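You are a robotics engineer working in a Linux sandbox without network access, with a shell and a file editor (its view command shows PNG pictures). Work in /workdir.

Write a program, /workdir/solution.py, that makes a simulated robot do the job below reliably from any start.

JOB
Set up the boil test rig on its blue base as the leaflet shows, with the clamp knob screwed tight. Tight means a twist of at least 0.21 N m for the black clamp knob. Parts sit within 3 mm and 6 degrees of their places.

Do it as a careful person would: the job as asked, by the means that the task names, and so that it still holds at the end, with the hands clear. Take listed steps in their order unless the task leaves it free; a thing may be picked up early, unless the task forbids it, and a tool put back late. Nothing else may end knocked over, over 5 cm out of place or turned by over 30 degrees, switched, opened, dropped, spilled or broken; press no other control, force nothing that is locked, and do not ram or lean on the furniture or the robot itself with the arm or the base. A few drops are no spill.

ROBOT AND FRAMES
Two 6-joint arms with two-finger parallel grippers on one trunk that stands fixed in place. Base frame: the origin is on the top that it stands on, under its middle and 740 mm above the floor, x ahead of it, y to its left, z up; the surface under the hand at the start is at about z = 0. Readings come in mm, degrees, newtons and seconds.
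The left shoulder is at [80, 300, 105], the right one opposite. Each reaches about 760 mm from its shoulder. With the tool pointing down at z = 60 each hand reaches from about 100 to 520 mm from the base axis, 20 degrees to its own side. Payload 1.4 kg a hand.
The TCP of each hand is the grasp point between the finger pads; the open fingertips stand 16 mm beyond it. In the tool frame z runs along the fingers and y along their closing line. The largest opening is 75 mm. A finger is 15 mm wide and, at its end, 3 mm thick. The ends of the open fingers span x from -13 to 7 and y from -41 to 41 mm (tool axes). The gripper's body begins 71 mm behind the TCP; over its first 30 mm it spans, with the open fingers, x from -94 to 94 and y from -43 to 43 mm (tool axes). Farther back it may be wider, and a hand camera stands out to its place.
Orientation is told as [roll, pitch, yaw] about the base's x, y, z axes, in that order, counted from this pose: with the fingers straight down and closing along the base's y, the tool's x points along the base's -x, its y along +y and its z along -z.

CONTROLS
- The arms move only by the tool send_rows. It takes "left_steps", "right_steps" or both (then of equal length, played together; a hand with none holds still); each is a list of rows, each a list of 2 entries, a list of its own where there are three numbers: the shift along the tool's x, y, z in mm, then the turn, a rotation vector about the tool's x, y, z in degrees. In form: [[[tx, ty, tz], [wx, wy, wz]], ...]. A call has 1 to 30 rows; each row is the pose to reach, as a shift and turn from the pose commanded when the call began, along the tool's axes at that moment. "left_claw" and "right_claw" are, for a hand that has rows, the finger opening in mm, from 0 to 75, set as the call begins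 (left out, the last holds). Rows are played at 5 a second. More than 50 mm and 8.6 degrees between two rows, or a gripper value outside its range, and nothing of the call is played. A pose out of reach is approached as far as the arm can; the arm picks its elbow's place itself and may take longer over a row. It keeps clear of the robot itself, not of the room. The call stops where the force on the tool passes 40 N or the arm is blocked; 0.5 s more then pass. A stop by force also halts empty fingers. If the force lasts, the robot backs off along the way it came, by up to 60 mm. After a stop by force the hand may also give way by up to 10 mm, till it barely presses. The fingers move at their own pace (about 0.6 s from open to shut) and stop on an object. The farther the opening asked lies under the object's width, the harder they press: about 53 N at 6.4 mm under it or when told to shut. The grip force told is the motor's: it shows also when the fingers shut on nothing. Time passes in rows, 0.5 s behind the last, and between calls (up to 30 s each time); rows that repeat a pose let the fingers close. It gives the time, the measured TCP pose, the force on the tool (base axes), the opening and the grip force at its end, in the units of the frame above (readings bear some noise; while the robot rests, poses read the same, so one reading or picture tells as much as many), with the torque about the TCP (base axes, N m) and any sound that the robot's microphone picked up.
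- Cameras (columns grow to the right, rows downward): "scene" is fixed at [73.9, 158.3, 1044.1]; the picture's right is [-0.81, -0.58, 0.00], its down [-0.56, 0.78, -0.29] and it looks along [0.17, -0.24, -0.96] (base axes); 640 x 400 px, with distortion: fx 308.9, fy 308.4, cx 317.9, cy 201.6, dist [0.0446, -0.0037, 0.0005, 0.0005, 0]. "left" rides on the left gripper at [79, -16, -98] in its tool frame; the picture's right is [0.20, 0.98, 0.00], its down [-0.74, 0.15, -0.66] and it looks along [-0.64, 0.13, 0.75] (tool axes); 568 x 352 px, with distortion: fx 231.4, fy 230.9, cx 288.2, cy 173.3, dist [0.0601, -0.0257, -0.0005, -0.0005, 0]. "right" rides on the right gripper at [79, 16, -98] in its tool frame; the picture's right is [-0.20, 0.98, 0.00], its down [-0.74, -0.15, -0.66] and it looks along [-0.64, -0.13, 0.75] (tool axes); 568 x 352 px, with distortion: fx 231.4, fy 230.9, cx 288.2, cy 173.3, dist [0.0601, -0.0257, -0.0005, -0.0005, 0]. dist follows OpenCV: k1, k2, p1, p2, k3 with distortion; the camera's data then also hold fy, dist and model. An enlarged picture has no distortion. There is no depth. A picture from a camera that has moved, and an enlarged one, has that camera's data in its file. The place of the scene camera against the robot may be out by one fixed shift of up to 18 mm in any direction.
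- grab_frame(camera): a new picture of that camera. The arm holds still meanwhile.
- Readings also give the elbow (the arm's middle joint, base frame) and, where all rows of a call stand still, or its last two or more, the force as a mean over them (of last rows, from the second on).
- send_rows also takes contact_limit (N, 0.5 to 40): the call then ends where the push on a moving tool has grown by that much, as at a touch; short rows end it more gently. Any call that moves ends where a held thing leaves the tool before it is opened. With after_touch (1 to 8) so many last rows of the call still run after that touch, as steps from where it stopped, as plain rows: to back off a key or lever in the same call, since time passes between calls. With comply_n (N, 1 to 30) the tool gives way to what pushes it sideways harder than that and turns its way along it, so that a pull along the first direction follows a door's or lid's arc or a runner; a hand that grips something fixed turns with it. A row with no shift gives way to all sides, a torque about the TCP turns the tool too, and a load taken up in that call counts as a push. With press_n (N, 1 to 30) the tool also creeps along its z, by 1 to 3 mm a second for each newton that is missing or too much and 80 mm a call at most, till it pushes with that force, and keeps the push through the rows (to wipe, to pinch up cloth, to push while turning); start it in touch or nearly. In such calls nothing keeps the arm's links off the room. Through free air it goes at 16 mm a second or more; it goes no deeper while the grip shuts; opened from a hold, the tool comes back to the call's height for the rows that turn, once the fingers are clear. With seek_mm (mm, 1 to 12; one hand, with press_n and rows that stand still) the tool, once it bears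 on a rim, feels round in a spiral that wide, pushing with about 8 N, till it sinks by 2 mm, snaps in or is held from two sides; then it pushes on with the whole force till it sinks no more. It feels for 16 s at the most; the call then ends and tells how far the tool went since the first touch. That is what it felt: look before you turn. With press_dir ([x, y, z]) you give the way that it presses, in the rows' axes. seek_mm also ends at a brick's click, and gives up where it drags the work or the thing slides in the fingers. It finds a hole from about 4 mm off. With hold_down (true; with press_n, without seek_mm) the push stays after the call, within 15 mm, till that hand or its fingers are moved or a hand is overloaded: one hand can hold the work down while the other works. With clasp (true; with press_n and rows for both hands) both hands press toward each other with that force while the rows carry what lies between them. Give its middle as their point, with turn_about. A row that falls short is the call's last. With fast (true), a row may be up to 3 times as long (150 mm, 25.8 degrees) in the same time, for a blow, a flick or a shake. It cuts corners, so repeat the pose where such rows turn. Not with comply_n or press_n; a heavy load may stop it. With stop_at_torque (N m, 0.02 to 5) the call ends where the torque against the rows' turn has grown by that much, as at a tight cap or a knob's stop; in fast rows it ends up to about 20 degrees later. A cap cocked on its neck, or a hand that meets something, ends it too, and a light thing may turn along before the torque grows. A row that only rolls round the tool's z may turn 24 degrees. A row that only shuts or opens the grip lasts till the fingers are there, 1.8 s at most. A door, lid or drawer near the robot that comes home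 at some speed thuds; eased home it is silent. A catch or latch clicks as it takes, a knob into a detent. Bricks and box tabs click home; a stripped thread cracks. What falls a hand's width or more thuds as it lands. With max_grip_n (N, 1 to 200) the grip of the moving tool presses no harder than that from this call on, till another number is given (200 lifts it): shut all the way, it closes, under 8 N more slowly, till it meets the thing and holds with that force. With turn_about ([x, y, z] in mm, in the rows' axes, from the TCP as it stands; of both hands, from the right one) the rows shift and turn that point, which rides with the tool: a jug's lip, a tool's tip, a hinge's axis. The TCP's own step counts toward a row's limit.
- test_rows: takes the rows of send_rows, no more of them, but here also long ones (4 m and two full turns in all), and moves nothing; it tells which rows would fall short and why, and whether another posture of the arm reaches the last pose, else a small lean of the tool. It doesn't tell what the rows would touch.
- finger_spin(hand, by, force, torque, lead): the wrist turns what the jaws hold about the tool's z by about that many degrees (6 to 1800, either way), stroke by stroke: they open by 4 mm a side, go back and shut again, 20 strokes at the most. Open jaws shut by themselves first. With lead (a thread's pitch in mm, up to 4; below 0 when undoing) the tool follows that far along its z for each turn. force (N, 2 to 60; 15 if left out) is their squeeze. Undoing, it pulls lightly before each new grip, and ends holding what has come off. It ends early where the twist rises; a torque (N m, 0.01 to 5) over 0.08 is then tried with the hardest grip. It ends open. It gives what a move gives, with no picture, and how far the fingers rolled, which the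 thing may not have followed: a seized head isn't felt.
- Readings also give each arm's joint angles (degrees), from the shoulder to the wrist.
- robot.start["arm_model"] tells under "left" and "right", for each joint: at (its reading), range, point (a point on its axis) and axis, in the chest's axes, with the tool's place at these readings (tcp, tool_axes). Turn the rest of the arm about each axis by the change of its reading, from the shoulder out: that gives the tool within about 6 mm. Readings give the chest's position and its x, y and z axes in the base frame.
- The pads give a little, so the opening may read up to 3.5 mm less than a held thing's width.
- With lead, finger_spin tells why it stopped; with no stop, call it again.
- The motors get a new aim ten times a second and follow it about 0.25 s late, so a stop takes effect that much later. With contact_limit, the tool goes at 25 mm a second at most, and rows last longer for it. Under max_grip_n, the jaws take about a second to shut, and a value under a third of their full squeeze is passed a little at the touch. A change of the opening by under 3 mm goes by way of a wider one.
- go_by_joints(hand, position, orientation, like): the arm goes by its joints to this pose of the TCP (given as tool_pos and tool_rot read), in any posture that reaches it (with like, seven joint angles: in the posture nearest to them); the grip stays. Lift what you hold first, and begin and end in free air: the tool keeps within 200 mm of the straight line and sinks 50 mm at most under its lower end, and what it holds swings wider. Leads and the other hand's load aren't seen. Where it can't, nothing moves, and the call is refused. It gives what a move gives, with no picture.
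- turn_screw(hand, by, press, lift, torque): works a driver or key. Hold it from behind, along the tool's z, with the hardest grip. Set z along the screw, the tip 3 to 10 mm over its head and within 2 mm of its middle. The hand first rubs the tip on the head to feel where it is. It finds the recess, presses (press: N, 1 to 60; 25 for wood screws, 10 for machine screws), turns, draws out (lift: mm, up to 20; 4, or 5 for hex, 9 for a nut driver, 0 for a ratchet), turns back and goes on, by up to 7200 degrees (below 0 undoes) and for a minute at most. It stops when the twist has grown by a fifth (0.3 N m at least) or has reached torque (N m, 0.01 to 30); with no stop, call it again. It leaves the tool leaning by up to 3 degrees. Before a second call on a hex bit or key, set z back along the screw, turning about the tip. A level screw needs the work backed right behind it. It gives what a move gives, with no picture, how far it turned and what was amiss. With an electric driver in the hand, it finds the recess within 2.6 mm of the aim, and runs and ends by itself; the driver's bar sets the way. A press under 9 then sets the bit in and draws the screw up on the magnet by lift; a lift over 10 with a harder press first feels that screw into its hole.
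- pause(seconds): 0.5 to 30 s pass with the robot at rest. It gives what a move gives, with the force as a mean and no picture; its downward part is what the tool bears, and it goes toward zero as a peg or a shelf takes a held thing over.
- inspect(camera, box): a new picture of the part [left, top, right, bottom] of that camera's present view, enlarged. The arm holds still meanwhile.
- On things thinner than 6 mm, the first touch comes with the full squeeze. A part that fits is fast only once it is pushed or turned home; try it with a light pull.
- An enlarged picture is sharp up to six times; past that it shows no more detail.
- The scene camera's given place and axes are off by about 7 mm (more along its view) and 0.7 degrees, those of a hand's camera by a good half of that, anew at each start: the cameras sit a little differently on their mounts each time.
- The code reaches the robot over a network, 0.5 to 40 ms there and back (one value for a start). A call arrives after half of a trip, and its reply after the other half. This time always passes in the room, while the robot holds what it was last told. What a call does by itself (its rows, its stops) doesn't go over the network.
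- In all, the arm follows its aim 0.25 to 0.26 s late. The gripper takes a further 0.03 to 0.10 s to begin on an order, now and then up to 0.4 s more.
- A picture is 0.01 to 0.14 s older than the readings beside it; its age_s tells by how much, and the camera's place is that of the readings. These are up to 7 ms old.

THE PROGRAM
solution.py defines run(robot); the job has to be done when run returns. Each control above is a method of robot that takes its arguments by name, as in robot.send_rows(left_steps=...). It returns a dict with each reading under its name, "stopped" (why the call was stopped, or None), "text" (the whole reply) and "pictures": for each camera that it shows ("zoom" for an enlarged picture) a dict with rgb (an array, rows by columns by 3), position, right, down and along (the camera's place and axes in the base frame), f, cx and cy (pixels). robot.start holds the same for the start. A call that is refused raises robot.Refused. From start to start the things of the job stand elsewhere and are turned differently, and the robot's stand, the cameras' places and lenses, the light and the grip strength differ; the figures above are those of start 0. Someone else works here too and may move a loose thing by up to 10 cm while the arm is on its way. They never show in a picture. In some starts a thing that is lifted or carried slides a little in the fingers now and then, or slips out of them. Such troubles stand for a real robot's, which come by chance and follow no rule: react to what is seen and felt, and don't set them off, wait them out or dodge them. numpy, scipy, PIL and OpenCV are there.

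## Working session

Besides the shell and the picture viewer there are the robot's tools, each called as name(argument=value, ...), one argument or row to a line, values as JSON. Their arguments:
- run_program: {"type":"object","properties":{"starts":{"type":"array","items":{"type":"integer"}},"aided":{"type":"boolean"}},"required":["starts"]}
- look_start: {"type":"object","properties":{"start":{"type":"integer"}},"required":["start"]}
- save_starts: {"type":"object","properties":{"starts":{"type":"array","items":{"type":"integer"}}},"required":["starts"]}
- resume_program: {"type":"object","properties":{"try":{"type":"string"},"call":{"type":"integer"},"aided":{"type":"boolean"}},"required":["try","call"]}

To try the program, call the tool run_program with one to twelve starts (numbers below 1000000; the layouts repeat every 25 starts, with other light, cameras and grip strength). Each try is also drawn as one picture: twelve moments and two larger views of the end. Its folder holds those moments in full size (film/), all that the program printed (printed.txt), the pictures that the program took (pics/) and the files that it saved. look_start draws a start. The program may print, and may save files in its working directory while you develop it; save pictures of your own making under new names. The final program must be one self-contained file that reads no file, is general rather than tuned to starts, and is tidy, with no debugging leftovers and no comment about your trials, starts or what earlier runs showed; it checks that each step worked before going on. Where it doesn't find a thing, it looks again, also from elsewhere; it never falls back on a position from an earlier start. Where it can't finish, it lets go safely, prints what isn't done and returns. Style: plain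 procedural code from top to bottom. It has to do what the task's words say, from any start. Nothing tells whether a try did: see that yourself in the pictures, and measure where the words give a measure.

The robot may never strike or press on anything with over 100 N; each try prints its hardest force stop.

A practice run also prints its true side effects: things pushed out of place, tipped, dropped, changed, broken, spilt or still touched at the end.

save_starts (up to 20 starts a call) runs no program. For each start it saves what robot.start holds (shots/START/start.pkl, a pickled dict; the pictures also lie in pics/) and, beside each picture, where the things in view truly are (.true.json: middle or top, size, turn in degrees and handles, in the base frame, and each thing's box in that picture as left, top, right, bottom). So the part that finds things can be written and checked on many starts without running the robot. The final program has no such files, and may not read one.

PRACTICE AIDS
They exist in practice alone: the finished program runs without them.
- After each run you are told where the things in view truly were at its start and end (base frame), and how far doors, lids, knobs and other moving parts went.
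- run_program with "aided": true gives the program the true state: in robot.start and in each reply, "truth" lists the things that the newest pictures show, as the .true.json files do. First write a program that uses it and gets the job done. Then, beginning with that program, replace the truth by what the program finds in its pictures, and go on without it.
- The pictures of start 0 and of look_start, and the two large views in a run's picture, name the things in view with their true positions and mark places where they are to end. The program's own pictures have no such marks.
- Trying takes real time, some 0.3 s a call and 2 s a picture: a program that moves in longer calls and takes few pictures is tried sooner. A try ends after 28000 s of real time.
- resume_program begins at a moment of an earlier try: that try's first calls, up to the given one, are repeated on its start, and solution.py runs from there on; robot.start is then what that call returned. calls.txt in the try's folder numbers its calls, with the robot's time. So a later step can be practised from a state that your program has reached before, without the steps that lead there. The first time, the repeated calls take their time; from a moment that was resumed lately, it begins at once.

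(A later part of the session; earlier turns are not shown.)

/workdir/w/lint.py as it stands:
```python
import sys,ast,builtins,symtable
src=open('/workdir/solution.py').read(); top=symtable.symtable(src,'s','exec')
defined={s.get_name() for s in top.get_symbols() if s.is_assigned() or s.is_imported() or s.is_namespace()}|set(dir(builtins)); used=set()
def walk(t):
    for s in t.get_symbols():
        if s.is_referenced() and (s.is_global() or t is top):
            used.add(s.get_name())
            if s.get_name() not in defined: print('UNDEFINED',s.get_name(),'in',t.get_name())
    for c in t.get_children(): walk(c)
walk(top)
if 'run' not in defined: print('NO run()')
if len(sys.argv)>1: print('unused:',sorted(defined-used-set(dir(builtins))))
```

```bash
cd /workdir && ls && wc -l src/*.py exp/*.py && cat mk.sh
```

```text
exp
mk.sh
pics
runs
shots
solution.py
src
start0
w
   191 src/a_kin.py
    88 src/b_mesh.py
   172 src/c_fit.py
   131 src/d_parts.py
   156 src/e_space.py
   136 src/f_motion.py
   263 src/g_view.py
   196 src/h_survey.py
   142 src/i_plan.py
   290 src/j_hand.py
    57 exp/common.py
    31 exp/e1.py
     6 exp/e10.py
    23 exp/e11.py
     8 exp/e12.py
    54 exp/e2.py
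    11 exp/e3.py
    21 exp/e4.py
    22 exp/e5.py
    22 exp/e6.py
    17 exp/e7.py
    10 exp/e8.py
    17 exp/e9.py
    18 exp/log.py
     3 exp/wrap.py
  2085 total
#!/bin/bash
cat "$@" > /workdir/solution.py; python /workdir/w/lint.py
```

```bash
cd /workdir && cat src/a_kin.py src/b_mesh.py src/c_fit.py
```

```text
import math

import cv2
import numpy as np
from scipy.sparse.csgraph import dijkstra
from scipy.spatial.transform import Rotation


class Record:
    """A few named values."""

    def __init__(self, **values):
        self.__dict__.update(values)


class Trouble(Exception):
    """A step that could not be done as planned."""


# ---------------------------------------------------------------- poses
# A pose is a 4 x 4 matrix in millimetres, or an array of them; angles are in degrees.

X, Y, Z = np.eye(3)
HANDS = ("left", "right")


def unit(v):
    v = np.asarray(v, float)
    return v / np.maximum(np.linalg.norm(v, axis=-1, keepdims=True), 1e-12)


def norm(v):
    return float(np.linalg.norm(v))


def turn(rotvec):
    return cv2.Rodrigues(np.radians(np.asarray(rotvec, float)))[0]


def spin(axis, angles):
    """Turns about one unit axis by an array of angles."""
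    x, y, z = axis
    K, a = np.array([[0, -z, y], [z, 0, -x], [-y, x, 0]]), np.radians(angles)[..., None, None]
    return np.eye(3) + np.sin(a) * K + (1 - np.cos(a)) * (K @ K)


def rotvec_of(R):
    return Rotation.from_matrix(R).as_rotvec(degrees=True)


def pose(p=(0, 0, 0), R=np.eye(3)):
    T = np.zeros((np.shape(p)[:-1] or np.shape(R)[:-2]) + (4, 4))
    T[..., :3, :3], T[..., :3, 3], T[..., 3, 3] = R, p, 1
    return T


def inverse(T):
    back = np.swapaxes(T[..., :3, :3], -1, -2)
    return pose(-(back @ T[..., :3, 3:])[..., 0], back)


def apply(T, points):
    shift = T[..., None, :3, 3] if T.ndim > 2 and np.ndim(points) > 1 else T[..., :3, 3]
    return np.asarray(points, float) @ np.swapaxes(T[..., :3, :3], -1, -2) + shift


def shifted(T, shift):
    return pose(T[..., :3, 3] + shift, T[..., :3, :3])


def turned(T, rotvec, about):
    R = turn(rotvec)
    return pose(about - R @ about, R) @ T


def angle_between(a, b):
    return math.degrees(math.acos(np.clip(unit(a) @ unit(b), -1, 1)))


def wrap(angle, period=360.0):
    return (angle + period / 2) % period - period / 2


def heading(angle):
    return np.array([math.cos(math.radians(angle)), math.sin(math.radians(angle)), 0.0])


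def bearing(v):
    return math.degrees(math.atan2(v[1], v[0]))


def between(A, B, s):
    return pose(A[:3, 3] + s * (B[:3, 3] - A[:3, 3]), turn(s * rotvec_of(B[:3, :3] @ A[:3, :3].T)) @ A[:3, :3])


def gap(A, B):
    return norm(A[:3, 3] - B[:3, 3]), norm(rotvec_of(A[:3, :3] @ B[:3, :3].T))


TOOL_DOWN = np.diag([-1.0, 1.0, -1.0])


def tool_axes(yaw, lean):
    """Fingers closing level, leaning from straight down toward the heading yaw."""
    return turn(Z * yaw) @ turn(-Y * lean) @ TOOL_DOWN


# ---------------------------------------------------------------- arm kinematics
# Joint values here: swing, shoulder, elbow, wrist pitch, wrist yaw, roll, the same way round for both arms.

FOOT = {"left": pose([60, 300, 0]), "right": pose([60, -300, 0])}
SHOULDER = np.array([20.0, 0.0, 105.0])
UPPER_ARM = np.array([0.0, 0.0, 264.0])
FOREARM = np.array([245.0, 0.0, 60.0])
WRIST = np.array([74.0, 0.0, 0.0])
FLANGE_TO_TOOL = pose([166.3, 0.0, -44.0], np.array([[0.0, 0, 1], [0, 1, 0], [-1, 0, 0]]))
JOINT_AXES = np.array([Z, Y, Y, Y, -Z, X])
JOINT_STEPS = np.array([0 * X, SHOULDER, UPPER_ARM, FOREARM, WRIST, 0 * X])
LOWEST = np.array([-148.0, -88, -60, -88, -82, -118])
HIGHEST = np.array([148.0, 118, 85, 88, 82, 118])
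LINK_MASSES = ((1.47, (0, 0, 132)), (0.98, (122, 0, 54)), (0.47, (55, 0, 30)), (0.4, (30, 0, 0)), (0.6, (85, 0, 0)))
LEAST_WRIST_REACH = 60.0


def chain(foot, q):
    """The frames of the six links and of the tool, for one set of joint values or an array of them."""
    frames = [foot]
    for step, axis, angle in zip(JOINT_STEPS, JOINT_AXES, np.moveaxis(q, -1, 0)):
        frames.append(frames[-1] @ pose(step, spin(axis, angle)))
    return frames[1:] + [frames[-1] @ FLANGE_TO_TOOL]


def wrist_reach(q):
    """How far the wrist stands out from the swing axis; near it, a tool pose no longer tells the swing."""
    a, b, c = np.moveaxis(np.radians(np.cumsum(q[..., 1:4], -1)), -1, 0)
    return SHOULDER[0] + UPPER_ARM[2] * np.sin(a) + FOREARM[0] * np.cos(b) + FOREARM[2] * np.sin(b) + WRIST[0] * np.cos(c)


def joint_room(q):
    """About how many degrees a posture keeps from the joints' limits and from the swing axis."""
    return np.minimum(np.minimum(q - LOWEST, HIGHEST - q).min(-1), (wrist_reach(q) - LEAST_WRIST_REACH) / 3)


def joint_screws(frames):
    """For each joint a column: how one degree of it shifts and turns the hand's space at the foot."""
    links = np.stack(frames[:6], -3)
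    axes = (links[..., :3, :3] @ JOINT_AXES[..., None])[..., 0]
    return np.swapaxes(np.concatenate([np.radians(np.cross(links[..., :3, 3], axes)), axes], -1), -1, -2)


def weight_torques(frames, screws):
    """The torques of the arm's own weight on its joints, in N m."""
    torques, mass, moment = np.zeros(screws.shape[:-1]), 0.0, 0.0
    for joint in range(5, 0, -1):
        kg, centre = LINK_MASSES[joint - 1]
        mass, moment = mass + kg, moment + kg * apply(frames[joint], centre)
        rise = mass * np.degrees(screws[..., 2, joint]) + np.cross(screws[..., 3:, joint], moment)[..., 2]
        torques[..., joint] = -0.00981 * rise
    return torques


def solve_joints(foot, T):
    """The joint values for tool poses; a pose out of reach gets an elbow beyond its limit."""
    T = inverse(foot) @ T
    x, z = T[..., :3, 0], T[..., :3, 2]
    w = T[..., :3, 3] - 166.3 * z - 44.0 * x
    swing = np.arctan2(w[..., 1], w[..., 0])
    c, s = np.cos(swing), np.sin(swing)
    z_out, z_side = c * z[..., 0] + s * z[..., 1], c * z[..., 1] - s * z[..., 0]
    x_out = c * x[..., 0] + s * x[..., 1]
    y_out = c * T[..., 0, 1] + s * T[..., 1, 1]
    pitch = np.arctan2(-z[..., 2], z_out)
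    yaw = -np.arcsin(np.clip(z_side, -1, 1))
    sp, cp = np.sin(pitch), np.cos(pitch)
    roll = np.arctan2(sp * y_out + cp * T[..., 2, 1], -(sp * x_out + cp * x[..., 2]))
    out = np.hypot(w[..., 0], w[..., 1]) - SHOULDER[0] - WRIST[0] * cp
    up = w[..., 2] - SHOULDER[2] + WRIST[0] * sp
    a, b, d = norm(UPPER_ARM), norm(FOREARM), np.hypot(out, up)
    shoulder = np.arctan2(out, up) - np.arccos(np.clip((a * a + d * d - b * b) / (2 * a * d), -1, 1))
    elbow = np.arccos(np.clip((d * d - a * a - b * b) / (2 * a * b), -1, 1)) - math.atan2(FOREARM[0], FOREARM[2])
    return np.degrees(np.stack([swing, shoulder, elbow, pitch - shoulder - elbow, yaw, roll], -1))


def joint_reading(hand, reading):
    a, side = reading[hand + "_joint angles"], -1 if hand == "left" else 1
    return np.array([side * a[0], a[1], a[3] - 90, a[4], side * (a[5] - 90), side * a[6]])


def tool_reading(hand, reading):
    R = Rotation.from_euler("xyz", reading[hand + "_tool_rot"], degrees=True).as_matrix()
    return pose(reading[hand + "_tool_pos"], R @ TOOL_DOWN)


# ---------------------------------------------------------------- meshes

def loft(rings, closed=False):
    """A solid through a row of outlines with equally many points; capped, or closed on itself like a tyre."""
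    rings = np.asarray(rings, float)
    m, n = rings.shape[:2]
    i, j = np.meshgrid(np.arange(m if closed else m - 1), np.arange(n), indexing="ij")
    a, b, c, d = (((i + di) % m * n + (j + dj) % n).ravel() for di, dj in ((0, 0), (0, 1), (1, 1), (1, 0)))
    faces = [np.stack([a, b, c], 1), np.stack([a, c, d], 1)]
    if not closed:
        k = np.arange(1, n - 1)
        faces += [np.stack([0 * k, k + 1, k], 1), np.stack([0 * k, k, k + 1], 1) + (m - 1) * n]
    return rings.reshape(-1, 3), np.vstack(faces)


def lathe(profile, at=(0, 0), closed=False, sides=40):
    """Turn a profile of (radius, height) about an upright axis."""
    a = np.arange(sides) * 2 * math.pi / sides
    grow = 1 + (1 - math.cos(math.pi / sides)) * 2 / 3
    return loft([np.stack([at[0] + grow * r * np.cos(a), at[1] + grow * r * np.sin(a), z + 0 * a], 1)
                 for r, z in profile], closed)


def prism(profile, at=(0, 0), closed=False):
    """A solid of rectangular sections (half length in x, half length in y, height)."""
    return loft([[(at[0] + sx * hx, at[1] + sy * hy, z) for sx, sy in ((1, 1), (-1, 1), (-1, -1), (1, -1))]
                 for hx, hy, z in profile], closed)


def square(profile, at=(0, 0), closed=False):
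    return prism([(h, h, z) for h, z in profile], at, closed)


def placed(T, solid):
    return apply(T, solid[0]), solid[1]


def mesh(*solids, sharp=0.85):
    """Join solids and list their edges with the two faces at each; sharp is the cosine under which a fold shows."""
    starts = np.cumsum([0] + [len(v) for v, _ in solids])
    V = np.vstack([v for v, _ in solids])
    F = np.vstack([f + s for (_, f), s in zip(solids, starts)])
    N = unit(np.cross(V[F[:, 1]] - V[F[:, 0]], V[F[:, 2]] - V[F[:, 0]]))
    ends = np.sort(np.stack([F, np.roll(F, -1, 1)], 2).reshape(-1, 2), 1)
    order = np.lexsort(ends.T)
    ends, sides = ends[order][::2], (order // 3).reshape(-1, 2)
    bend = (N[sides[:, 0]] * N[sides[:, 1]]).sum(1)
    real = bend < 0.99999
    middle = (V.min(0) + V.max(0)) / 2
    return {"V": V, "F": F, "N": N, "D": (N * V[F[:, 0]]).sum(1), "ends": ends[real], "sides": sides[real],
            "fold": bend[real] < sharp, "middle": middle, "radius": np.linalg.norm(V - middle, axis=1).max()}


def hidden(shape, eye, points, margin=0.5):
    """Which points does the shape hide from the eye? All in the shape's own frame."""
    rays = points - eye
    to_middle = shape["middle"] - eye
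    along = np.clip(rays @ to_middle / (rays * rays).sum(1), 0, 1)
    near = np.flatnonzero(np.linalg.norm(along[:, None] * rays - to_middle, axis=1) < shape["radius"])
    result = np.zeros(len(points), bool)
    height = shape["N"] @ eye - shape["D"]
    front = height > 0
    if len(near) and front.any():
        a, b, c = (shape["V"][shape["F"][front]] - eye).transpose(1, 0, 2)
        rays = rays[near].astype(np.float32)
        walls = [rays @ np.cross(u, v).astype(np.float32).T for u, v in ((b, a), (c, b), (a, c))]
        i, j = np.nonzero((walls[0] >= 0) & (walls[1] >= 0) & (walls[2] >= 0))
        slope = (rays[i] * shape["N"][front][j]).sum(1)
        reach = -height[front][j] / np.minimum(slope, -1e-9)
        result[near[i[(1 - reach) * np.linalg.norm(rays[i], axis=1) > margin]]] = True
    return result


def edge_points(shape, eye, count):
    """Points spread along the edges that show from the eye: place, direction, and the length that each counts for."""
    front = (shape["N"] @ eye > shape["D"])[shape["sides"]]
    outline = front[:, 0] != front[:, 1]
    use = np.flatnonzero(outline | (front[:, 0] & shape["fold"]))
    a, b = shape["V"][shape["ends"][use]].transpose(1, 0, 2)
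    length = np.linalg.norm(np.cross(b - a, unit(a - eye)), axis=1) + 1e-9
    total = np.cumsum(length)
    spots = (np.arange(count) + 0.5) * total[-1] / count
    k = np.searchsorted(total, spots)
    points = b[k] - ((total[k] - spots) / length[k])[:, None] * (b - a)[k]
    seen = ~hidden(shape, eye, points)
    return points[seen], unit(b - a)[k][seen], np.where(outline[use][k][seen], 1.0, 0.7) * total[-1] / count


# ---------------------------------------------------------------- pictures and edge fitting
# A picture keeps its lens data and its tones on a log scale, so that edges count alike in light and shade.
# It may also tell which of its cells are clear of all that is known already; then only those count.

CELL = 4
LOG_TONE = np.log(np.arange(256) + 20.0).astype(np.float32)


def picture_of(shot):
    rgb = np.ascontiguousarray(shot["rgb"])
    return {"rgb": rgb, "tone": cv2.GaussianBlur(LOG_TONE[rgb], (0, 0), 0.7), "f": float(shot["f"]),
            "centre": np.array([shot["cx"], shot["cy"]], float), "size": np.array(rgb.shape[1::-1])}


def project(pic, points):
    return pic["f"] * points[..., :2] / np.maximum(points[..., 2:], 1.0) + pic["centre"]


def in_frame(pic, points, border=3):
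    uv = project(pic, points)
    inside = (points[..., 2] > 15) & (uv >= border).all(-1) & (uv < pic["size"] - 1 - border).all(-1)
    if "clear" in pic:
        inside[inside] = pic["clear"][tuple(uv[inside].astype(int).T // CELL)]
    return inside


def sample(image, uv):
    return cv2.remap(image, uv.astype(np.float32), None, cv2.INTER_LINEAR, borderMode=cv2.BORDER_REPLICATE)


def visible_edges(pic, shape, T, count, blockers=()):
    """The shape's edge points that the picture shows; T and the blockers' poses are in the camera's frame."""
    points, ways, worth = edge_points(shape, inverse(T)[:3, 3], count)
    seen = apply(T, points)
    keep = in_frame(pic, seen)
    for other, To in blockers:
        back = inverse(To)
        keep[keep] = ~hidden(other, back[:3, 3], apply(back, seen[keep]))
    return points[keep], ways[keep], worth[keep], keep.mean()


def edge_normals(pic, T, points, ways):
    seen = apply(T, points)
    uv = project(pic, seen)
    along = unit(project(pic, seen + 0.1 * ways @ T[:3, :3].T) - uv)
    return uv, np.stack([-along[:, 1], along[:, 0]], 1), along


def edge_strength(pic, uv, across, along, offsets):
    """How sharply the tone changes across each edge at each offset, less what changes along it."""
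    spots = uv[:, None] + offsets[None, :, None] * across[:, None]

    def tone(a, b):
        return sample(pic["tone"], spots + (a * across + b * along)[:, None])

    corners = tone(1, 1.5), tone(1, -1.5), tone(-1, 1.5), tone(-1, -1.5)
    step = np.linalg.norm(corners[0] + corners[1] - corners[2] - corners[3] + tone(1, 0) - tone(-1, 0), axis=2) / 3
    drift = np.linalg.norm(corners[0] - corners[1] + corners[2] - corners[3], axis=2) / 3
    return np.maximum(step - drift, 0)


def edge_candidates(pic, uv, across, along, reach):
    """For each point, the offsets of the edges found across it and how much each counts (0 to 1)."""
    offsets = np.arange(-reach - 1, reach + 2.0)
    g = edge_strength(pic, uv, across, along, offsets)
    before, here, after = g[:, :-2], g[:, 1:-1], g[:, 2:]
    peak = (here > before) & (here >= after)
    exact = offsets[1:-1] + np.clip(0.5 * (after - before) / np.maximum(2 * here - before - after, 1e-6), -0.5, 0.5)
    weight = np.where(peak, here ** 2 / (here ** 2 + 0.06 ** 2), 0) * (0.5 + 0.5 * here / (here.max(1, keepdims=True) + 1e-6))
    best = np.argsort(-weight, 1)[:, :5]
    return np.take_along_axis(exact, best, 1), np.take_along_axis(weight, best, 1)


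def match(found, weight, offset, spread):
    """Each point's distance to the edge that best explains it, and the trust in that."""
    likely = weight * np.exp(-0.5 * ((found - offset[:, None]) / spread) ** 2)
    total = likely.sum(1)
    return (likely * found).sum(1) / np.maximum(total, 1e-9) - offset, total / (total + 0.15)


def motion_rows(pic, T, points, across, middle):
    """Pixels that each point moves across its edge per mm and degree of the shape's own motion."""
    seen = apply(T, points)
    flat = seen[:, :2] / seen[:, 2:]
    pull = np.column_stack([across, -(across * flat).sum(1)]) * (pic["f"] / seen[:, 2:]) @ T[:3, :3]
    return np.hstack([pull, np.radians(np.cross(points - middle, pull))])


def nudge(step, middle):
    R = turn(step[3:])
    return pose(middle + step[:3] - R @ middle, R)


def nudge_of(T, middle):
    return np.concatenate([apply(T, middle) - middle, rotvec_of(T[:3, :3])])


def fit_pose(shape, T, sights, prior, reach=(10, 5, 2.5), count=320):
    """Move a shape from T till its edges lie on those in the pictures.

    sights holds (picture, camera pose, blockers); prior is the information (6 x 6) that holds the shape to T, on
    its own axes. Gives the pose, the share of its edges that is in view, the share of these that was found, the
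    evidence (the length found beyond chance) and the information that the pictures add.
    """
    fit, middle = Record(pose=T, in_view=0.0, share=0.0, evidence=0.0, told=np.zeros((6, 6))), shape["middle"]
    for pixels in reach:
        data, fit.in_view = [], 0.0
        for pic, C, blockers in sights:
            back = inverse(C)
            points, ways, worth, in_view = visible_edges(pic, shape, back @ fit.pose, count, [(m, back @ To) for m, To in blockers])
            fit.in_view = max(fit.in_view, in_view)
            if len(points) > 5:
                uv, across, along = edge_normals(pic, back @ fit.pose, points, ways)
                data.append((motion_rows(pic, back @ fit.pose, points, across, middle), worth,
                             *edge_candidates(pic, uv, across, along, math.ceil(max(1.5 * pixels, 4)))))
        if not data:
            break
        J, worth, found, weight = (np.concatenate(column) for column in zip(*data))
        gone, step = nudge_of(inverse(T) @ fit.pose, middle), np.zeros(6)
        for spread in pixels * np.array([0.8, 0.8, 0.65, 0.5, 0.4, 0.4]):
            miss, trust = match(found, weight, J @ step, spread)
            w = trust * worth / (worth.max() * POINTS_PER_CLUE * max(spread, 1.0) ** 2)
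            fit.told = J.T @ (J * w[:, None])
            step += np.linalg.solve(fit.told + prior, J.T @ (w * miss) - prior @ (gone + step))
        met = (weight * np.exp(-0.5 * ((found - (J @ step)[:, None]) / max(0.55 * reach[-1], 1.3)) ** 2)).max(1)
        fit.pose, fit.share, fit.evidence = fit.pose @ nudge(step, middle), met @ worth / worth.sum(), (met - CHANCE) @ worth
    return fit


CHANCE = 0.42
POINTS_PER_CLUE = 6.0


def held_by(mm, degrees):
    return np.diag(1.0 / np.concatenate([np.broadcast_to(mm, 3), np.broadcast_to(degrees, 3)]) ** 2)


def edge_maps(pic, shrink):
    """For eight directions, how much of an edge runs that way at each pixel of the shrunk picture."""
    tone = cv2.resize(pic["tone"], None, fx=1 / shrink, fy=1 / shrink, interpolation=cv2.INTER_AREA)
    gx, gy = (cv2.Sobel(tone, cv2.CV_32F, dx, 1 - dx, scale=0.25) for dx in (1, 0))
    xx, xy, yy = (gx * gx).sum(2), (gx * gy).sum(2), (gy * gy).sum(2)
    power = np.hypot(xx - yy, 2 * xy) * (pic["shown"][::shrink, ::shrink][:len(xx), :len(xx)] if "shown" in pic else 1)
    way, strength = np.arctan2(2 * xy, xx - yy), power / (power + 0.08 ** 2)
    maps = [strength * np.maximum(np.cos(way - k * math.pi / 4), 0) ** 2 for k in range(8)]
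    return np.array([cv2.GaussianBlur(here, (0, 0), 0.8) - 0.6 * cv2.blur(here, (13, 13)) for here in maps], np.float32)


def outline_of(kind, eye):
    """The kind's edge points as seen from about that direction."""
    cell = tuple(np.round(5 * unit(eye - kind.middle)))
    if cell not in kind.outlines:
        kind.outlines[cell] = edge_points(kind.shape, kind.middle + 350 * unit(cell), 130)
    return kind.outlines[cell]


def best_shifts(pic, kind, poses, pixels, shrink):
    """Slide the edges over the picture for each pose in the camera's frame; its best score and shift in pixels."""
    r = int(pixels / shrink)
    maps = np.pad(edge_maps(pic, shrink), [(0, 0)] + [(2 * r + 1, 2 * r + 1)] * 2)
    windows = np.lib.stride_tricks.sliding_window_view(maps, (2 * r + 1, 2 * r + 1), (1, 2))
    found = []
    for T in poses:
        points, ways, worth = outline_of(kind, -T[:3, 3] @ T[:3, :3])
        uv, across, _ = edge_normals(pic, T, points, ways)
        x, y = np.clip(np.round((uv + 0.5) / shrink + r + 0.5), 0, np.array(windows.shape[2:0:-1]) - 1).astype(int).T
        directions = np.round(np.arctan2(across[:, 1], across[:, 0]) * 8 / math.pi).astype(int) % 8
        score = np.einsum("n,nyx->xy", worth.astype(np.float32), windows[directions, y, x]) - 0.15 * worth.sum()
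        found.append((score.max(), shrink * (np.array(np.unravel_index(score.argmax(), score.shape), float) - r)))
    return found
```

```bash
cd /workdir && cat src/d_parts.py src/e_space.py
```

```text
# ---------------------------------------------------------------- the parts
# Each kind has a mesh to see it by, blocks to keep clear of, and grips as (point, heading, width, merit).

def block(centre, half, corner=0.0, R=np.eye(3)):
    return pose(centre, R), np.array(half, float), corner


def box(low, high):
    return block(np.add(low, high) / 2, np.subtract(high, low) / 2)


def drum(radius, bottom, top, at=(0, 0)):
    return block([*at, (bottom + top) / 2], [radius, radius, (top - bottom) / 2], radius)


def moved(T, blocks):
    return [(T @ P, half, corner) for P, half, corner in blocks]


def grips(width, heights, along=(0,), headings=(0,), merit=0.0):
    """The first height holds best; each one after it is a little worse."""
    return [(np.array([x, 0.0, z]), h, width, merit - 0.5 * i) for i, z in enumerate(heights) for x in along for h in headings]


def skin_of(shape, spacing):
    """Points along a shape's sharp edges, about that far apart."""
    a, b = shape["V"][shape["ends"][shape["fold"]]].transpose(1, 0, 2)
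    points = np.vstack([np.linspace(u, v, 2 + int(2 * norm(u - v) / spacing)) for u, v in zip(a, b)])
    return points[np.unique(np.floor(points / spacing), axis=0, return_index=True)[1]]


def kind(name, solids, blocks=(), holds=(), turns=1, flips=False, rests=(0,)):
    """turns: how often it maps on itself about its axis (24 when round); rests: the tilts that it can lie at."""
    shape = mesh(*solids)
    same = pose(R=spin(Z, np.arange(turns) * 360.0 / turns))
    periods = [360 / (1 + flips) if rest % 180 else 1 if turns == ROUND else 360 / turns for rest in rests]
    lies = [spin(Z, np.arange(0, period, 7.5)) @ turn(X * rest) for rest, period in zip(rests, periods)]
    return Record(name=name, solids=solids, shape=shape, blocks=list(blocks), grips=list(holds), rests=rests, lies=np.vstack(lies),
                  same=np.concatenate([same, same @ pose(R=turn(Y * 180))]) if flips else same,
                  middle=shape["middle"], radius=shape["radius"], skin=skin_of(shape, 7.0), outlines={}, holds={})


def sleeve(half):
    return square([(9.3, -half), (11.5, -half), (11.5, half), (9.3, half), (7.6, half - 1.8), (7.6, 1.8 - half)], closed=True)


def slot(at, across):
    profile = [(47.2, 1.8, 14), (50.1, 4.85, 14), (50.1, 4.85, 28), (49, 2.7, 28), (47.2, 1.8, 26)]
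    return prism([(b, a, z) if across else (a, b, z) for a, b, z in profile], at, closed=True)


ROUND = 24
STOVE, POST, BACK_SLOT, SIDE_SLOT = (-5, 22), (-5, -68), (55, 22), (-5, 88)

BASE_SOLIDS = [
    prism([(67 - back, 100 - back, z) for back, z in ((1.4, 4.3), (0.4, 4.7), (0, 5.7), (0, 12.5), (0.4, 13.5), (1.4, 13.9))]),
    lathe([(29.2, 14), (31.5, 14), (31.5, 17.5), (30.2, 17.5), (29.2, 16.5)], STOVE, closed=True),
    square([(7, 14), (7, 166.3), (4.5, 171.5)], POST), lathe([(3.7, 171.5), (3.7, 185), (2.7, 186)], POST, sides=16),
    slot(SIDE_SLOT, False), slot(BACK_SLOT, True)]
BASE = kind("blue base", BASE_SOLIDS,
            [box((-67, -100, 0), (67, 100, 14)), drum(32, 14, 18, STOVE), box((-12, -75, 14), (2, -61, 171)),
             drum(4, 171, 186, POST), box((-55, 83, 14), (45, 93, 28)), box((50, -28, 14), (60, 72, 28))])
BENCH = mesh(*BASE_SOLIDS, prism([(150, 380, -9), (150, 380, 0)], (30, 0)))
TILE = kind("heat tile", [lathe([(26.5, -7), (28, -5.5), (28, 6.5), (27.5, 7), (22.2, 7), (21.2, 6), (21.2, 0.5)])],
            [drum(28, -7, 7)], grips(56, (3, 4.5, 6, 7.5)), ROUND, rests=(0, 180))
BURNER = kind("burner", [lathe([(19, -11), (20, -10), (20, 9.5), (18.5, 11), (13.5, 11), (12, 9.5), (12, -7)])],
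              [drum(20, -11, 11)], grips(40, (3, 5, 7, 9)), ROUND, rests=(0, 90, 180))
WICK = kind("wick", [lathe([(10, -15), (11, -14), (11, 14), (10, 15)])],
            [drum(11, -15, 15)], grips(22, (8, 10.5, 12, 13.5)), ROUND, True, (0, 90))
SIMMER = kind("simmer ring", [lathe([(21.5, -6), (23, -6), (23, 5), (22, 6), (13.1, 6), (13.1, 2), (21.5, 2)], closed=True)],
              [drum(23, -6, 6)], grips(46, (1.5, 3, 4.5, 6)), ROUND, rests=(0, 180))
SPACER = kind("spacer", [sleeve(29.5)], [block((0, 0, 0), (11.5, 11.5, 29.5))], grips(23, (19, 23, 26)), 4, True, (0, 90))
POT_RING = kind("pot ring", [
    sleeve(10), prism([(23.5, 6, -10), (23.5, 6, 2)], (34.9, 0)),
    lathe([(21.5, -10), (33, -10), (33, 2), (30.5, 2), (29.5, 1), (29.5, -7.5), (21.5, -7.5)], (90, 0), closed=True)],
    [block((0, 0, 0), (11.5, 11.5, 10)), box((11, -6, -10), (58, 6, 2)), drum(33, -10, 2, (90, 0))],
    grips(23, (2, 5), headings=(0, 180)) + grips(12, (-2, 0.5), (22, 34), (0, 180), -0.5)
    + grips(66, (-1.5,), (90,), range(0, 360, 30), -3), rests=(0, 180))
POT = kind("pot", [lathe([(26, -25), (28, -23), (28, 25), (26.5, 25), (26.5, -23)])],
           [drum(28, -25, 25)], grips(56, (14, 18)), ROUND, rests=(0, 90, 180))
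LID = kind("lid", [lathe([(23.5, -8.5), (25, -3), (29, -3), (29, 0), (13, 0), (13, 8.5), (9, 8.5), (7.5, 7), (7.5, -8.5)], closed=True)],
           [drum(25, -8.5, -3), drum(29, -3, 0), drum(13, 0, 8.5)],
           grips(26, (6, 7.5, 9, 10.5)) + grips(58, (-1.5, 1), merit=-4), ROUND, rests=(0, 180))
BUNG = kind("bung", [lathe([(6.8, -8.5), (7.4, -0.4), (11, -0.4), (11, 8.5), (6.3, 8.5), (3.9, 4), (3.9, -8.5)], closed=True)],
            [drum(7.4, -8.5, -0.4), drum(11, -0.4, 8.5)], grips(22, (4, 6, 7.5, 9, 10.5)) + grips(22, (2, 0.5), merit=-1),
            ROUND, rests=(0, 90, 180))
PROBE_ARM = kind("probe arm", [
    sleeve(10), prism([(35.5, 6, -5), (35.5, 6, 5.5)], (46.9, 0)),
    lathe([(3, -4), (9, -4), (9, 8), (5.4, 8), (3, 4)], (90, 0), closed=True, sides=24)],
    [block((0, 0, 0), (11.5, 11.5, 10)), box((11, -6, -5), (82, 6, 6)), drum(9, -4, 8, (90, 0))],
    grips(23, (2, 5), headings=(0, 180)) + grips(12, (0, 2.5), (24, 40), (0, 180), -0.5)
    + grips(18, (2,), (90,), range(0, 360, 30), -3), rests=(0, 180))
KNOB = kind("knob", [lathe([(4.3, 0), (4.3, -11), (9.6, -11), (9.6, -3), (15.7, -3), (15.7, 10), (14.9, 11)])],
            [drum(10, -11, -3), drum(16, -3, 11)], grips(32, (4, 6, 8)), ROUND, rests=(0, 90, 180))
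THERMOMETER = kind("thermometer", [lathe([(0.5, -44), (1.6, -39), (1.6, 32), (21, 32), (21, 43.5)])],
                   [drum(2, -44, 32), drum(21, 32, 44)], grips(42, (38, 40)), ROUND, rests=(90, 76, 180))
SCREEN = kind("draft screen", [prism([(43, 1, -45), (46, 1, -42), (46, 1, 42), (43, 1, 45)])],
              [block((0, 0, 0), (46, 1, 45))], grips(2, (33, 38), (0, -20, 20, -36, 36)), 2, rests=(0,))
LEAFLET = kind("leaflet", [placed(pose(R=turn(Y * 27)), prism([(0.5, 210, 0), (0.5, 210, 297)]))],
               [block((69, 0, 132), (4, 212, 150), R=turn(Y * 27)), box((20, -212, 0), (193, 212, 30))])

LEAFLET_ROOM = block((260, 0, 132), (8, 600, 150), R=turn(Y * 27))

# The bench's fixed furniture, from the point on the board under the middle of the blue base.
BOARD = box((-120, -380, -9), (180, 380, 0))
FURNITURE = [box((102, 122, 0), (120, 228, 15)), box((102, 247, 0), (120, 353, 15)), drum(14, 0, 43, (120, -340)),
             box((405, -1500, 0), (900, 1500, 900)), box((-900, 605, 0), (900, 900, 900)), box((-900, -1500, 650), (900, 1500, 900))]

HOLDERS = [pose((111, y, 45), turn(Z * 90)) for y in (175, 300)]


def step(part, onto, at, entry, yaw=0, drop=0):
    """A part, what takes it, and where; entry is how far it goes in, drop how far it may slide home by itself."""
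    return Record(kind=part, onto=onto, seat=pose(at, turn(Z * yaw)), entry=entry, drop=drop, thing=None)


LEAFLET_STEPS = [
    step(TILE, BASE, (*STOVE, 21), 4), step(BURNER, TILE, (0, 0, 11.5), 7), step(WICK, BURNER, (0, 0, 8), 18),
    step(SIMMER, BURNER, (0, 0, 9), 13), step(SPACER, BASE, (*POST, 43.5), 158, drop=40),
    step(POT_RING, BASE, (*POST, 83), 99, 90, 20), step(SPACER, BASE, (*POST, 122.5), 79), step(POT, POT_RING, (90, 0, 17.5), 10),
    step(LID, POT, (0, 0, 28), 6), step(BUNG, LID, (0, 0, 8.9), 8), step(PROBE_ARM, BASE, (*POST, 162), 20, 90),
    step(KNOB, BASE, (*POST, 197), 2), step(THERMOMETER, PROBE_ARM, (90, 0, -24), 76),
    step(SCREEN, BASE, (*BACK_SLOT, 59), 14, 90), step(SCREEN, BASE, (*SIDE_SLOT, 59), 14)]

# Colours against the grey table, on the log scale: brightness, red less green, green less blue.
COLOURS = {TILE: (0.34, 0.13, 0.24), BURNER: (-0.15, 0.29, 0.67), WICK: (0.5, 0.06, 0.12), SIMMER: (0.08, 0.47, 0.44),
           SPACER: (-0.7, 0.05, 0.1), POT_RING: (-0.55, 0.78, 0.18), POT: (-0.1, 0.04, 0.05), LID: (0.0, 0.27, 0.35),
           BUNG: (-0.15, 0.65, 0.46), PROBE_ARM: (-0.38, -0.44, 0.41), KNOB: (-0.45, 0.03, 0.04), THERMOMETER: (-0.1, 0.08, 0.1)}
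GROUND_COLOURS = np.array([(0, 0, 0), (0.18, 0.19, 0.27), (-0.19, -0.16, -0.17)])


# ---------------------------------------------------------------- the robot's body and the room around it
# The robot is a set of balls (x, y, z, radius); all that it must keep clear of is a list of blocks.

def beads(a, b, radius, count):
    return np.column_stack([np.linspace(a, b, count), np.full(count, float(radius))])


FINGER_SECTIONS = np.array([(16, -5, -0.45, 2.25), (-10.6, -29, 0.4, 7.1), (-27, -42, 1.2, 14), (-49, -85, 2.3, 23), (-64, -95, 2.5, 26)])
PINCH = np.array([1.0, 0.0, 10.0])
WIDEST = 75.0


def finger_beads(z):
    back, inner, outer = (np.interp(-z, -FINGER_SECTIONS[:, 0], column) for column in FINGER_SECTIONS.T[1:])
    r = (outer - inner) / 2
    return beads((7 - r, inner + r, z), (back + r, inner + r, z), r, 2 + int((7 - back - 2 * r) / max(1.7 * r, 4.5)))


FINGER_BALLS = np.vstack([finger_beads(z) for z in (14.6, 10, 5, -1, -8, -16, -25, -36, -48, -60)])
PALM_BALLS = np.vstack([beads((x, -32, -72), (x, 32, -72), 21, 4) for x in (-78, -55, -32, -9)]
                       + [beads((x, -42, -60), (x, 42, -60), 7, 8) for x in (-91, 4)]
                       + [beads((-44, 0, -100), (-44, 0, -190), 33, 4)])
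LINK_BALLS = {1: beads((0, 0, 150), (0, 0, 264), 50, 4), 2: beads((5, 0, 50), (215, 0, 60), 47, 6),
              3: np.array([(0, 0, 0, 46), (35, 0, 45, 38), (74, 0, 56, 42), (74, 0, 0, 38.0)])}
MAST = [drum(52, 0, 48, (-5, 0)), drum(40, 48, 130, (-10, 0)), block((-88, 0, 330), (28, 28, 250), 28, turn(-Y * 18.6)),
        box((-220, -90, 560), (-30, 90, 800))]
FOOT_BLOCKS = [box((-40, -102, 0), (38, 102, 7)), drum(46, 0, 150, (6, 0))]
TABLE = box((-2000, -2000, -500), (2000, 2000, 0))


def gripper_mesh(opening):
    finger = loft([[(7, opening / 2 + outer, z), (back, opening / 2 + outer, z), (back, opening / 2 + inner, z),
                    (7, opening / 2 + inner, z)] for z, back, inner, outer in FINGER_SECTIONS[::-1]])
    other = finger[0] * [1, -1, 1], finger[1][:, ::-1]
    return mesh(finger, other, prism([(52, 48, -88), (52, 48, -56)], (-43, 0)), lathe([(30, -200), (30, -88)], (-44, 0), sides=8))


def hand_balls(arm, opening):
    """The fingers, and the palm with its camera, in the tool's frame."""
    finger = FINGER_BALLS + [0, opening / 2, 0, 0]
    camera = arm.given_mount[:3, 3] - 13 * arm.given_mount[:3, 2]
    return [np.vstack([finger, finger * [1, -1, 1, 1]]),
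            np.vstack([PALM_BALLS, beads((-14, 0, -120), camera - 8 * Z, 11, 8), [(*camera, 21)]])]


def link_balls(frames):
    return np.concatenate([apply(frames[k], balls[:, :3]) for k, balls in LINK_BALLS.items()], -2), \
        np.concatenate([balls[:, 3] for balls in LINK_BALLS.values()])


def arm_blocks(arm, q, opening=WIDEST):
    """An arm in that posture, as something for the other arm to keep clear of."""
    frames = chain(arm.foot, q)
    half = opening / 2
    palm = [box((-95, -half - 28, -92), (10, half + 28, -30)), box((-45, -half - 15, -30), (8, half + 15, 17)),
            drum(32, -200, -88, (-44, 0)), box((-14, -32, -132), (104, 32, -92))]
    return moved(frames[-1], palm) + [drum(r, p[2] - r, p[2] + r, p[:2]) for p, r in zip(*link_balls(frames))]


def stacked(blocks):
    frames, halves, corners = (np.array(column, np.float32) for column in zip(*blocks))
    return frames[:, :3, 3], frames[:, :3, :3], halves, corners, (np.abs(frames[:, :3, :3]) @ halves[..., None])[..., 0]


def clearance(balls, radii, stack, enough):
    """How far each set of balls (sets x balls x 3) keeps from the stacked blocks, counted up to enough."""
    centres, axes, halves, corners, extents = stack
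    balls, radii = balls.astype(np.float32), np.asarray(radii, np.float32)
    low, high = (balls - radii[..., None]).min(1) - enough, (balls + radii[..., None]).max(1) + enough
    pairs = np.argwhere(((low[:, None] < centres + extents) & (high[:, None] > centres - extents)).all(2))
    least = np.full(len(balls), float(enough))
    for first in range(0, len(pairs), 1000):
        i, k = pairs[first:first + 1000].T
        out = np.abs((balls[i] - centres[k, None]) @ axes[k]) - halves[k, None]
        a, b, up = out[..., 0] + corners[k, None], out[..., 1] + corners[k, None], out[..., 2]
        flat = np.sqrt(np.maximum(a, 0) ** 2 + np.maximum(b, 0) ** 2) + np.minimum(np.maximum(a, b), 0) - corners[k, None]
        far = np.sqrt(np.maximum(flat, 0) ** 2 + np.maximum(up, 0) ** 2) + np.minimum(np.maximum(flat, up), 0)
        np.minimum.at(least, i, (far - radii).min(1))
    return least


def arm_clearance(arm, q, groups, stack, enough):
    """How far the arm and the groups of balls on its tool keep from the blocks, in each posture."""
    frames = chain(arm.foot, q)
    sets = [link_balls(frames)] + [(apply(frames[-1], group[:, :3]), group[:, 3]) for group in groups]
    return np.min([clearance(balls, radii, stack, enough) for balls, radii in sets], 0)


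def supports(job):
    return [TABLE] + (moved(job.base.pose, [BOARD]) if job.base else [])


def obstacles(job, *without):
    """All that stands on or around the bench, the arms aside."""
    blocks = MAST + [b for arm in job.arms.values() for b in moved(arm.foot, FOOT_BLOCKS)]
    if job.base:
        blocks += moved(job.base.pose, FURNITURE + ([] if job.leaflet else [LEAFLET_ROOM]))
    return blocks + [b for thing in job.things if not thing.held and thing not in without for b in moved(thing.pose, thing.kind.blocks)]


def other_arm(job, arm):
    return job.arms["left" if arm.hand == "right" else "right"]


# ---------------------------------------------------------------- paths

SWEEP = np.array([7.0, 7.0, 6.0, 4.5, 3.5, 2.5])
MARGIN = 14.0
OVER_LOOSE_PARTS = box((-2000, -2000, -500), (2000, 2000, 62))


def sweep(a, b):
    """About how many millimetres the hand sweeps between two postures."""
    return np.linalg.norm((a - b) * SWEEP, axis=-1)


def find_path(job, arm, start, goal, groups, stack):
    """Postures from start to goal with free straight ways between them, high over the bench; near the ends the margins may be less."""
    ends, stacks = np.array([start, goal]), (stack, stacked([OVER_LOOSE_PARTS]))
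    at_ends = np.array([arm_clearance(arm, ends, groups, blocks, MARGIN) for blocks in stacks])
    least_room = min(2, room_of(arm, ends).min() - 1)

    def free(q):
        need = np.minimum((at_ends[:, None] + 0.12 * sweep(q[:, None], ends)).min(2), MARGIN) - 1
        return ([arm_clearance(arm, q, groups, blocks, MARGIN) for blocks in stacks] >= need).all(0) & (room_of(arm, q) >= least_room)

    def passable(a, b):
        return free(np.linspace(a, b, 3 + int(sweep(a, b) / 14))[1:-1]).all()

    if passable(start, goal):
        return ends
    for count in (120, 300):
        mix, tuck = job.dice.uniform(-0.3, 1.3, (count, 1)).clip(0, 1), job.dice.uniform(0, 1, (count, 1)) ** 2
        nodes = start + mix * (goal - start)
        nodes += tuck * (arm.home - nodes) * [0, 1, 1, 0.5, 0.5, 0] + job.dice.normal(size=(count, 6)) * 50 / SWEEP
        nodes = np.clip(nodes, LOWEST + 8, HIGHEST - 8)
        nodes = np.vstack([ends, nodes[free(nodes)]])
        lengths, sound = sweep(nodes[:, None], nodes) + 30, set()
        lengths[0, 1] = lengths[1, 0] = np.inf
        for _ in range(count):
            before = dijkstra(lengths, indices=1, return_predecessors=True)[1]
            if before[0] < 0:
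                break
            route = [0]
            while route[-1] != 1:
                route.append(before[route[-1]])
            for a, b in zip(route, route[1:]):
                if (a, b) not in sound and not passable(nodes[a], nodes[b]):
                    lengths[a, b] = lengths[b, a] = np.inf
                    break
                sound.add((a, b))
            else:
                return nodes[route]
    raise Trouble(f"no free way for the {arm.hand} arm")
```

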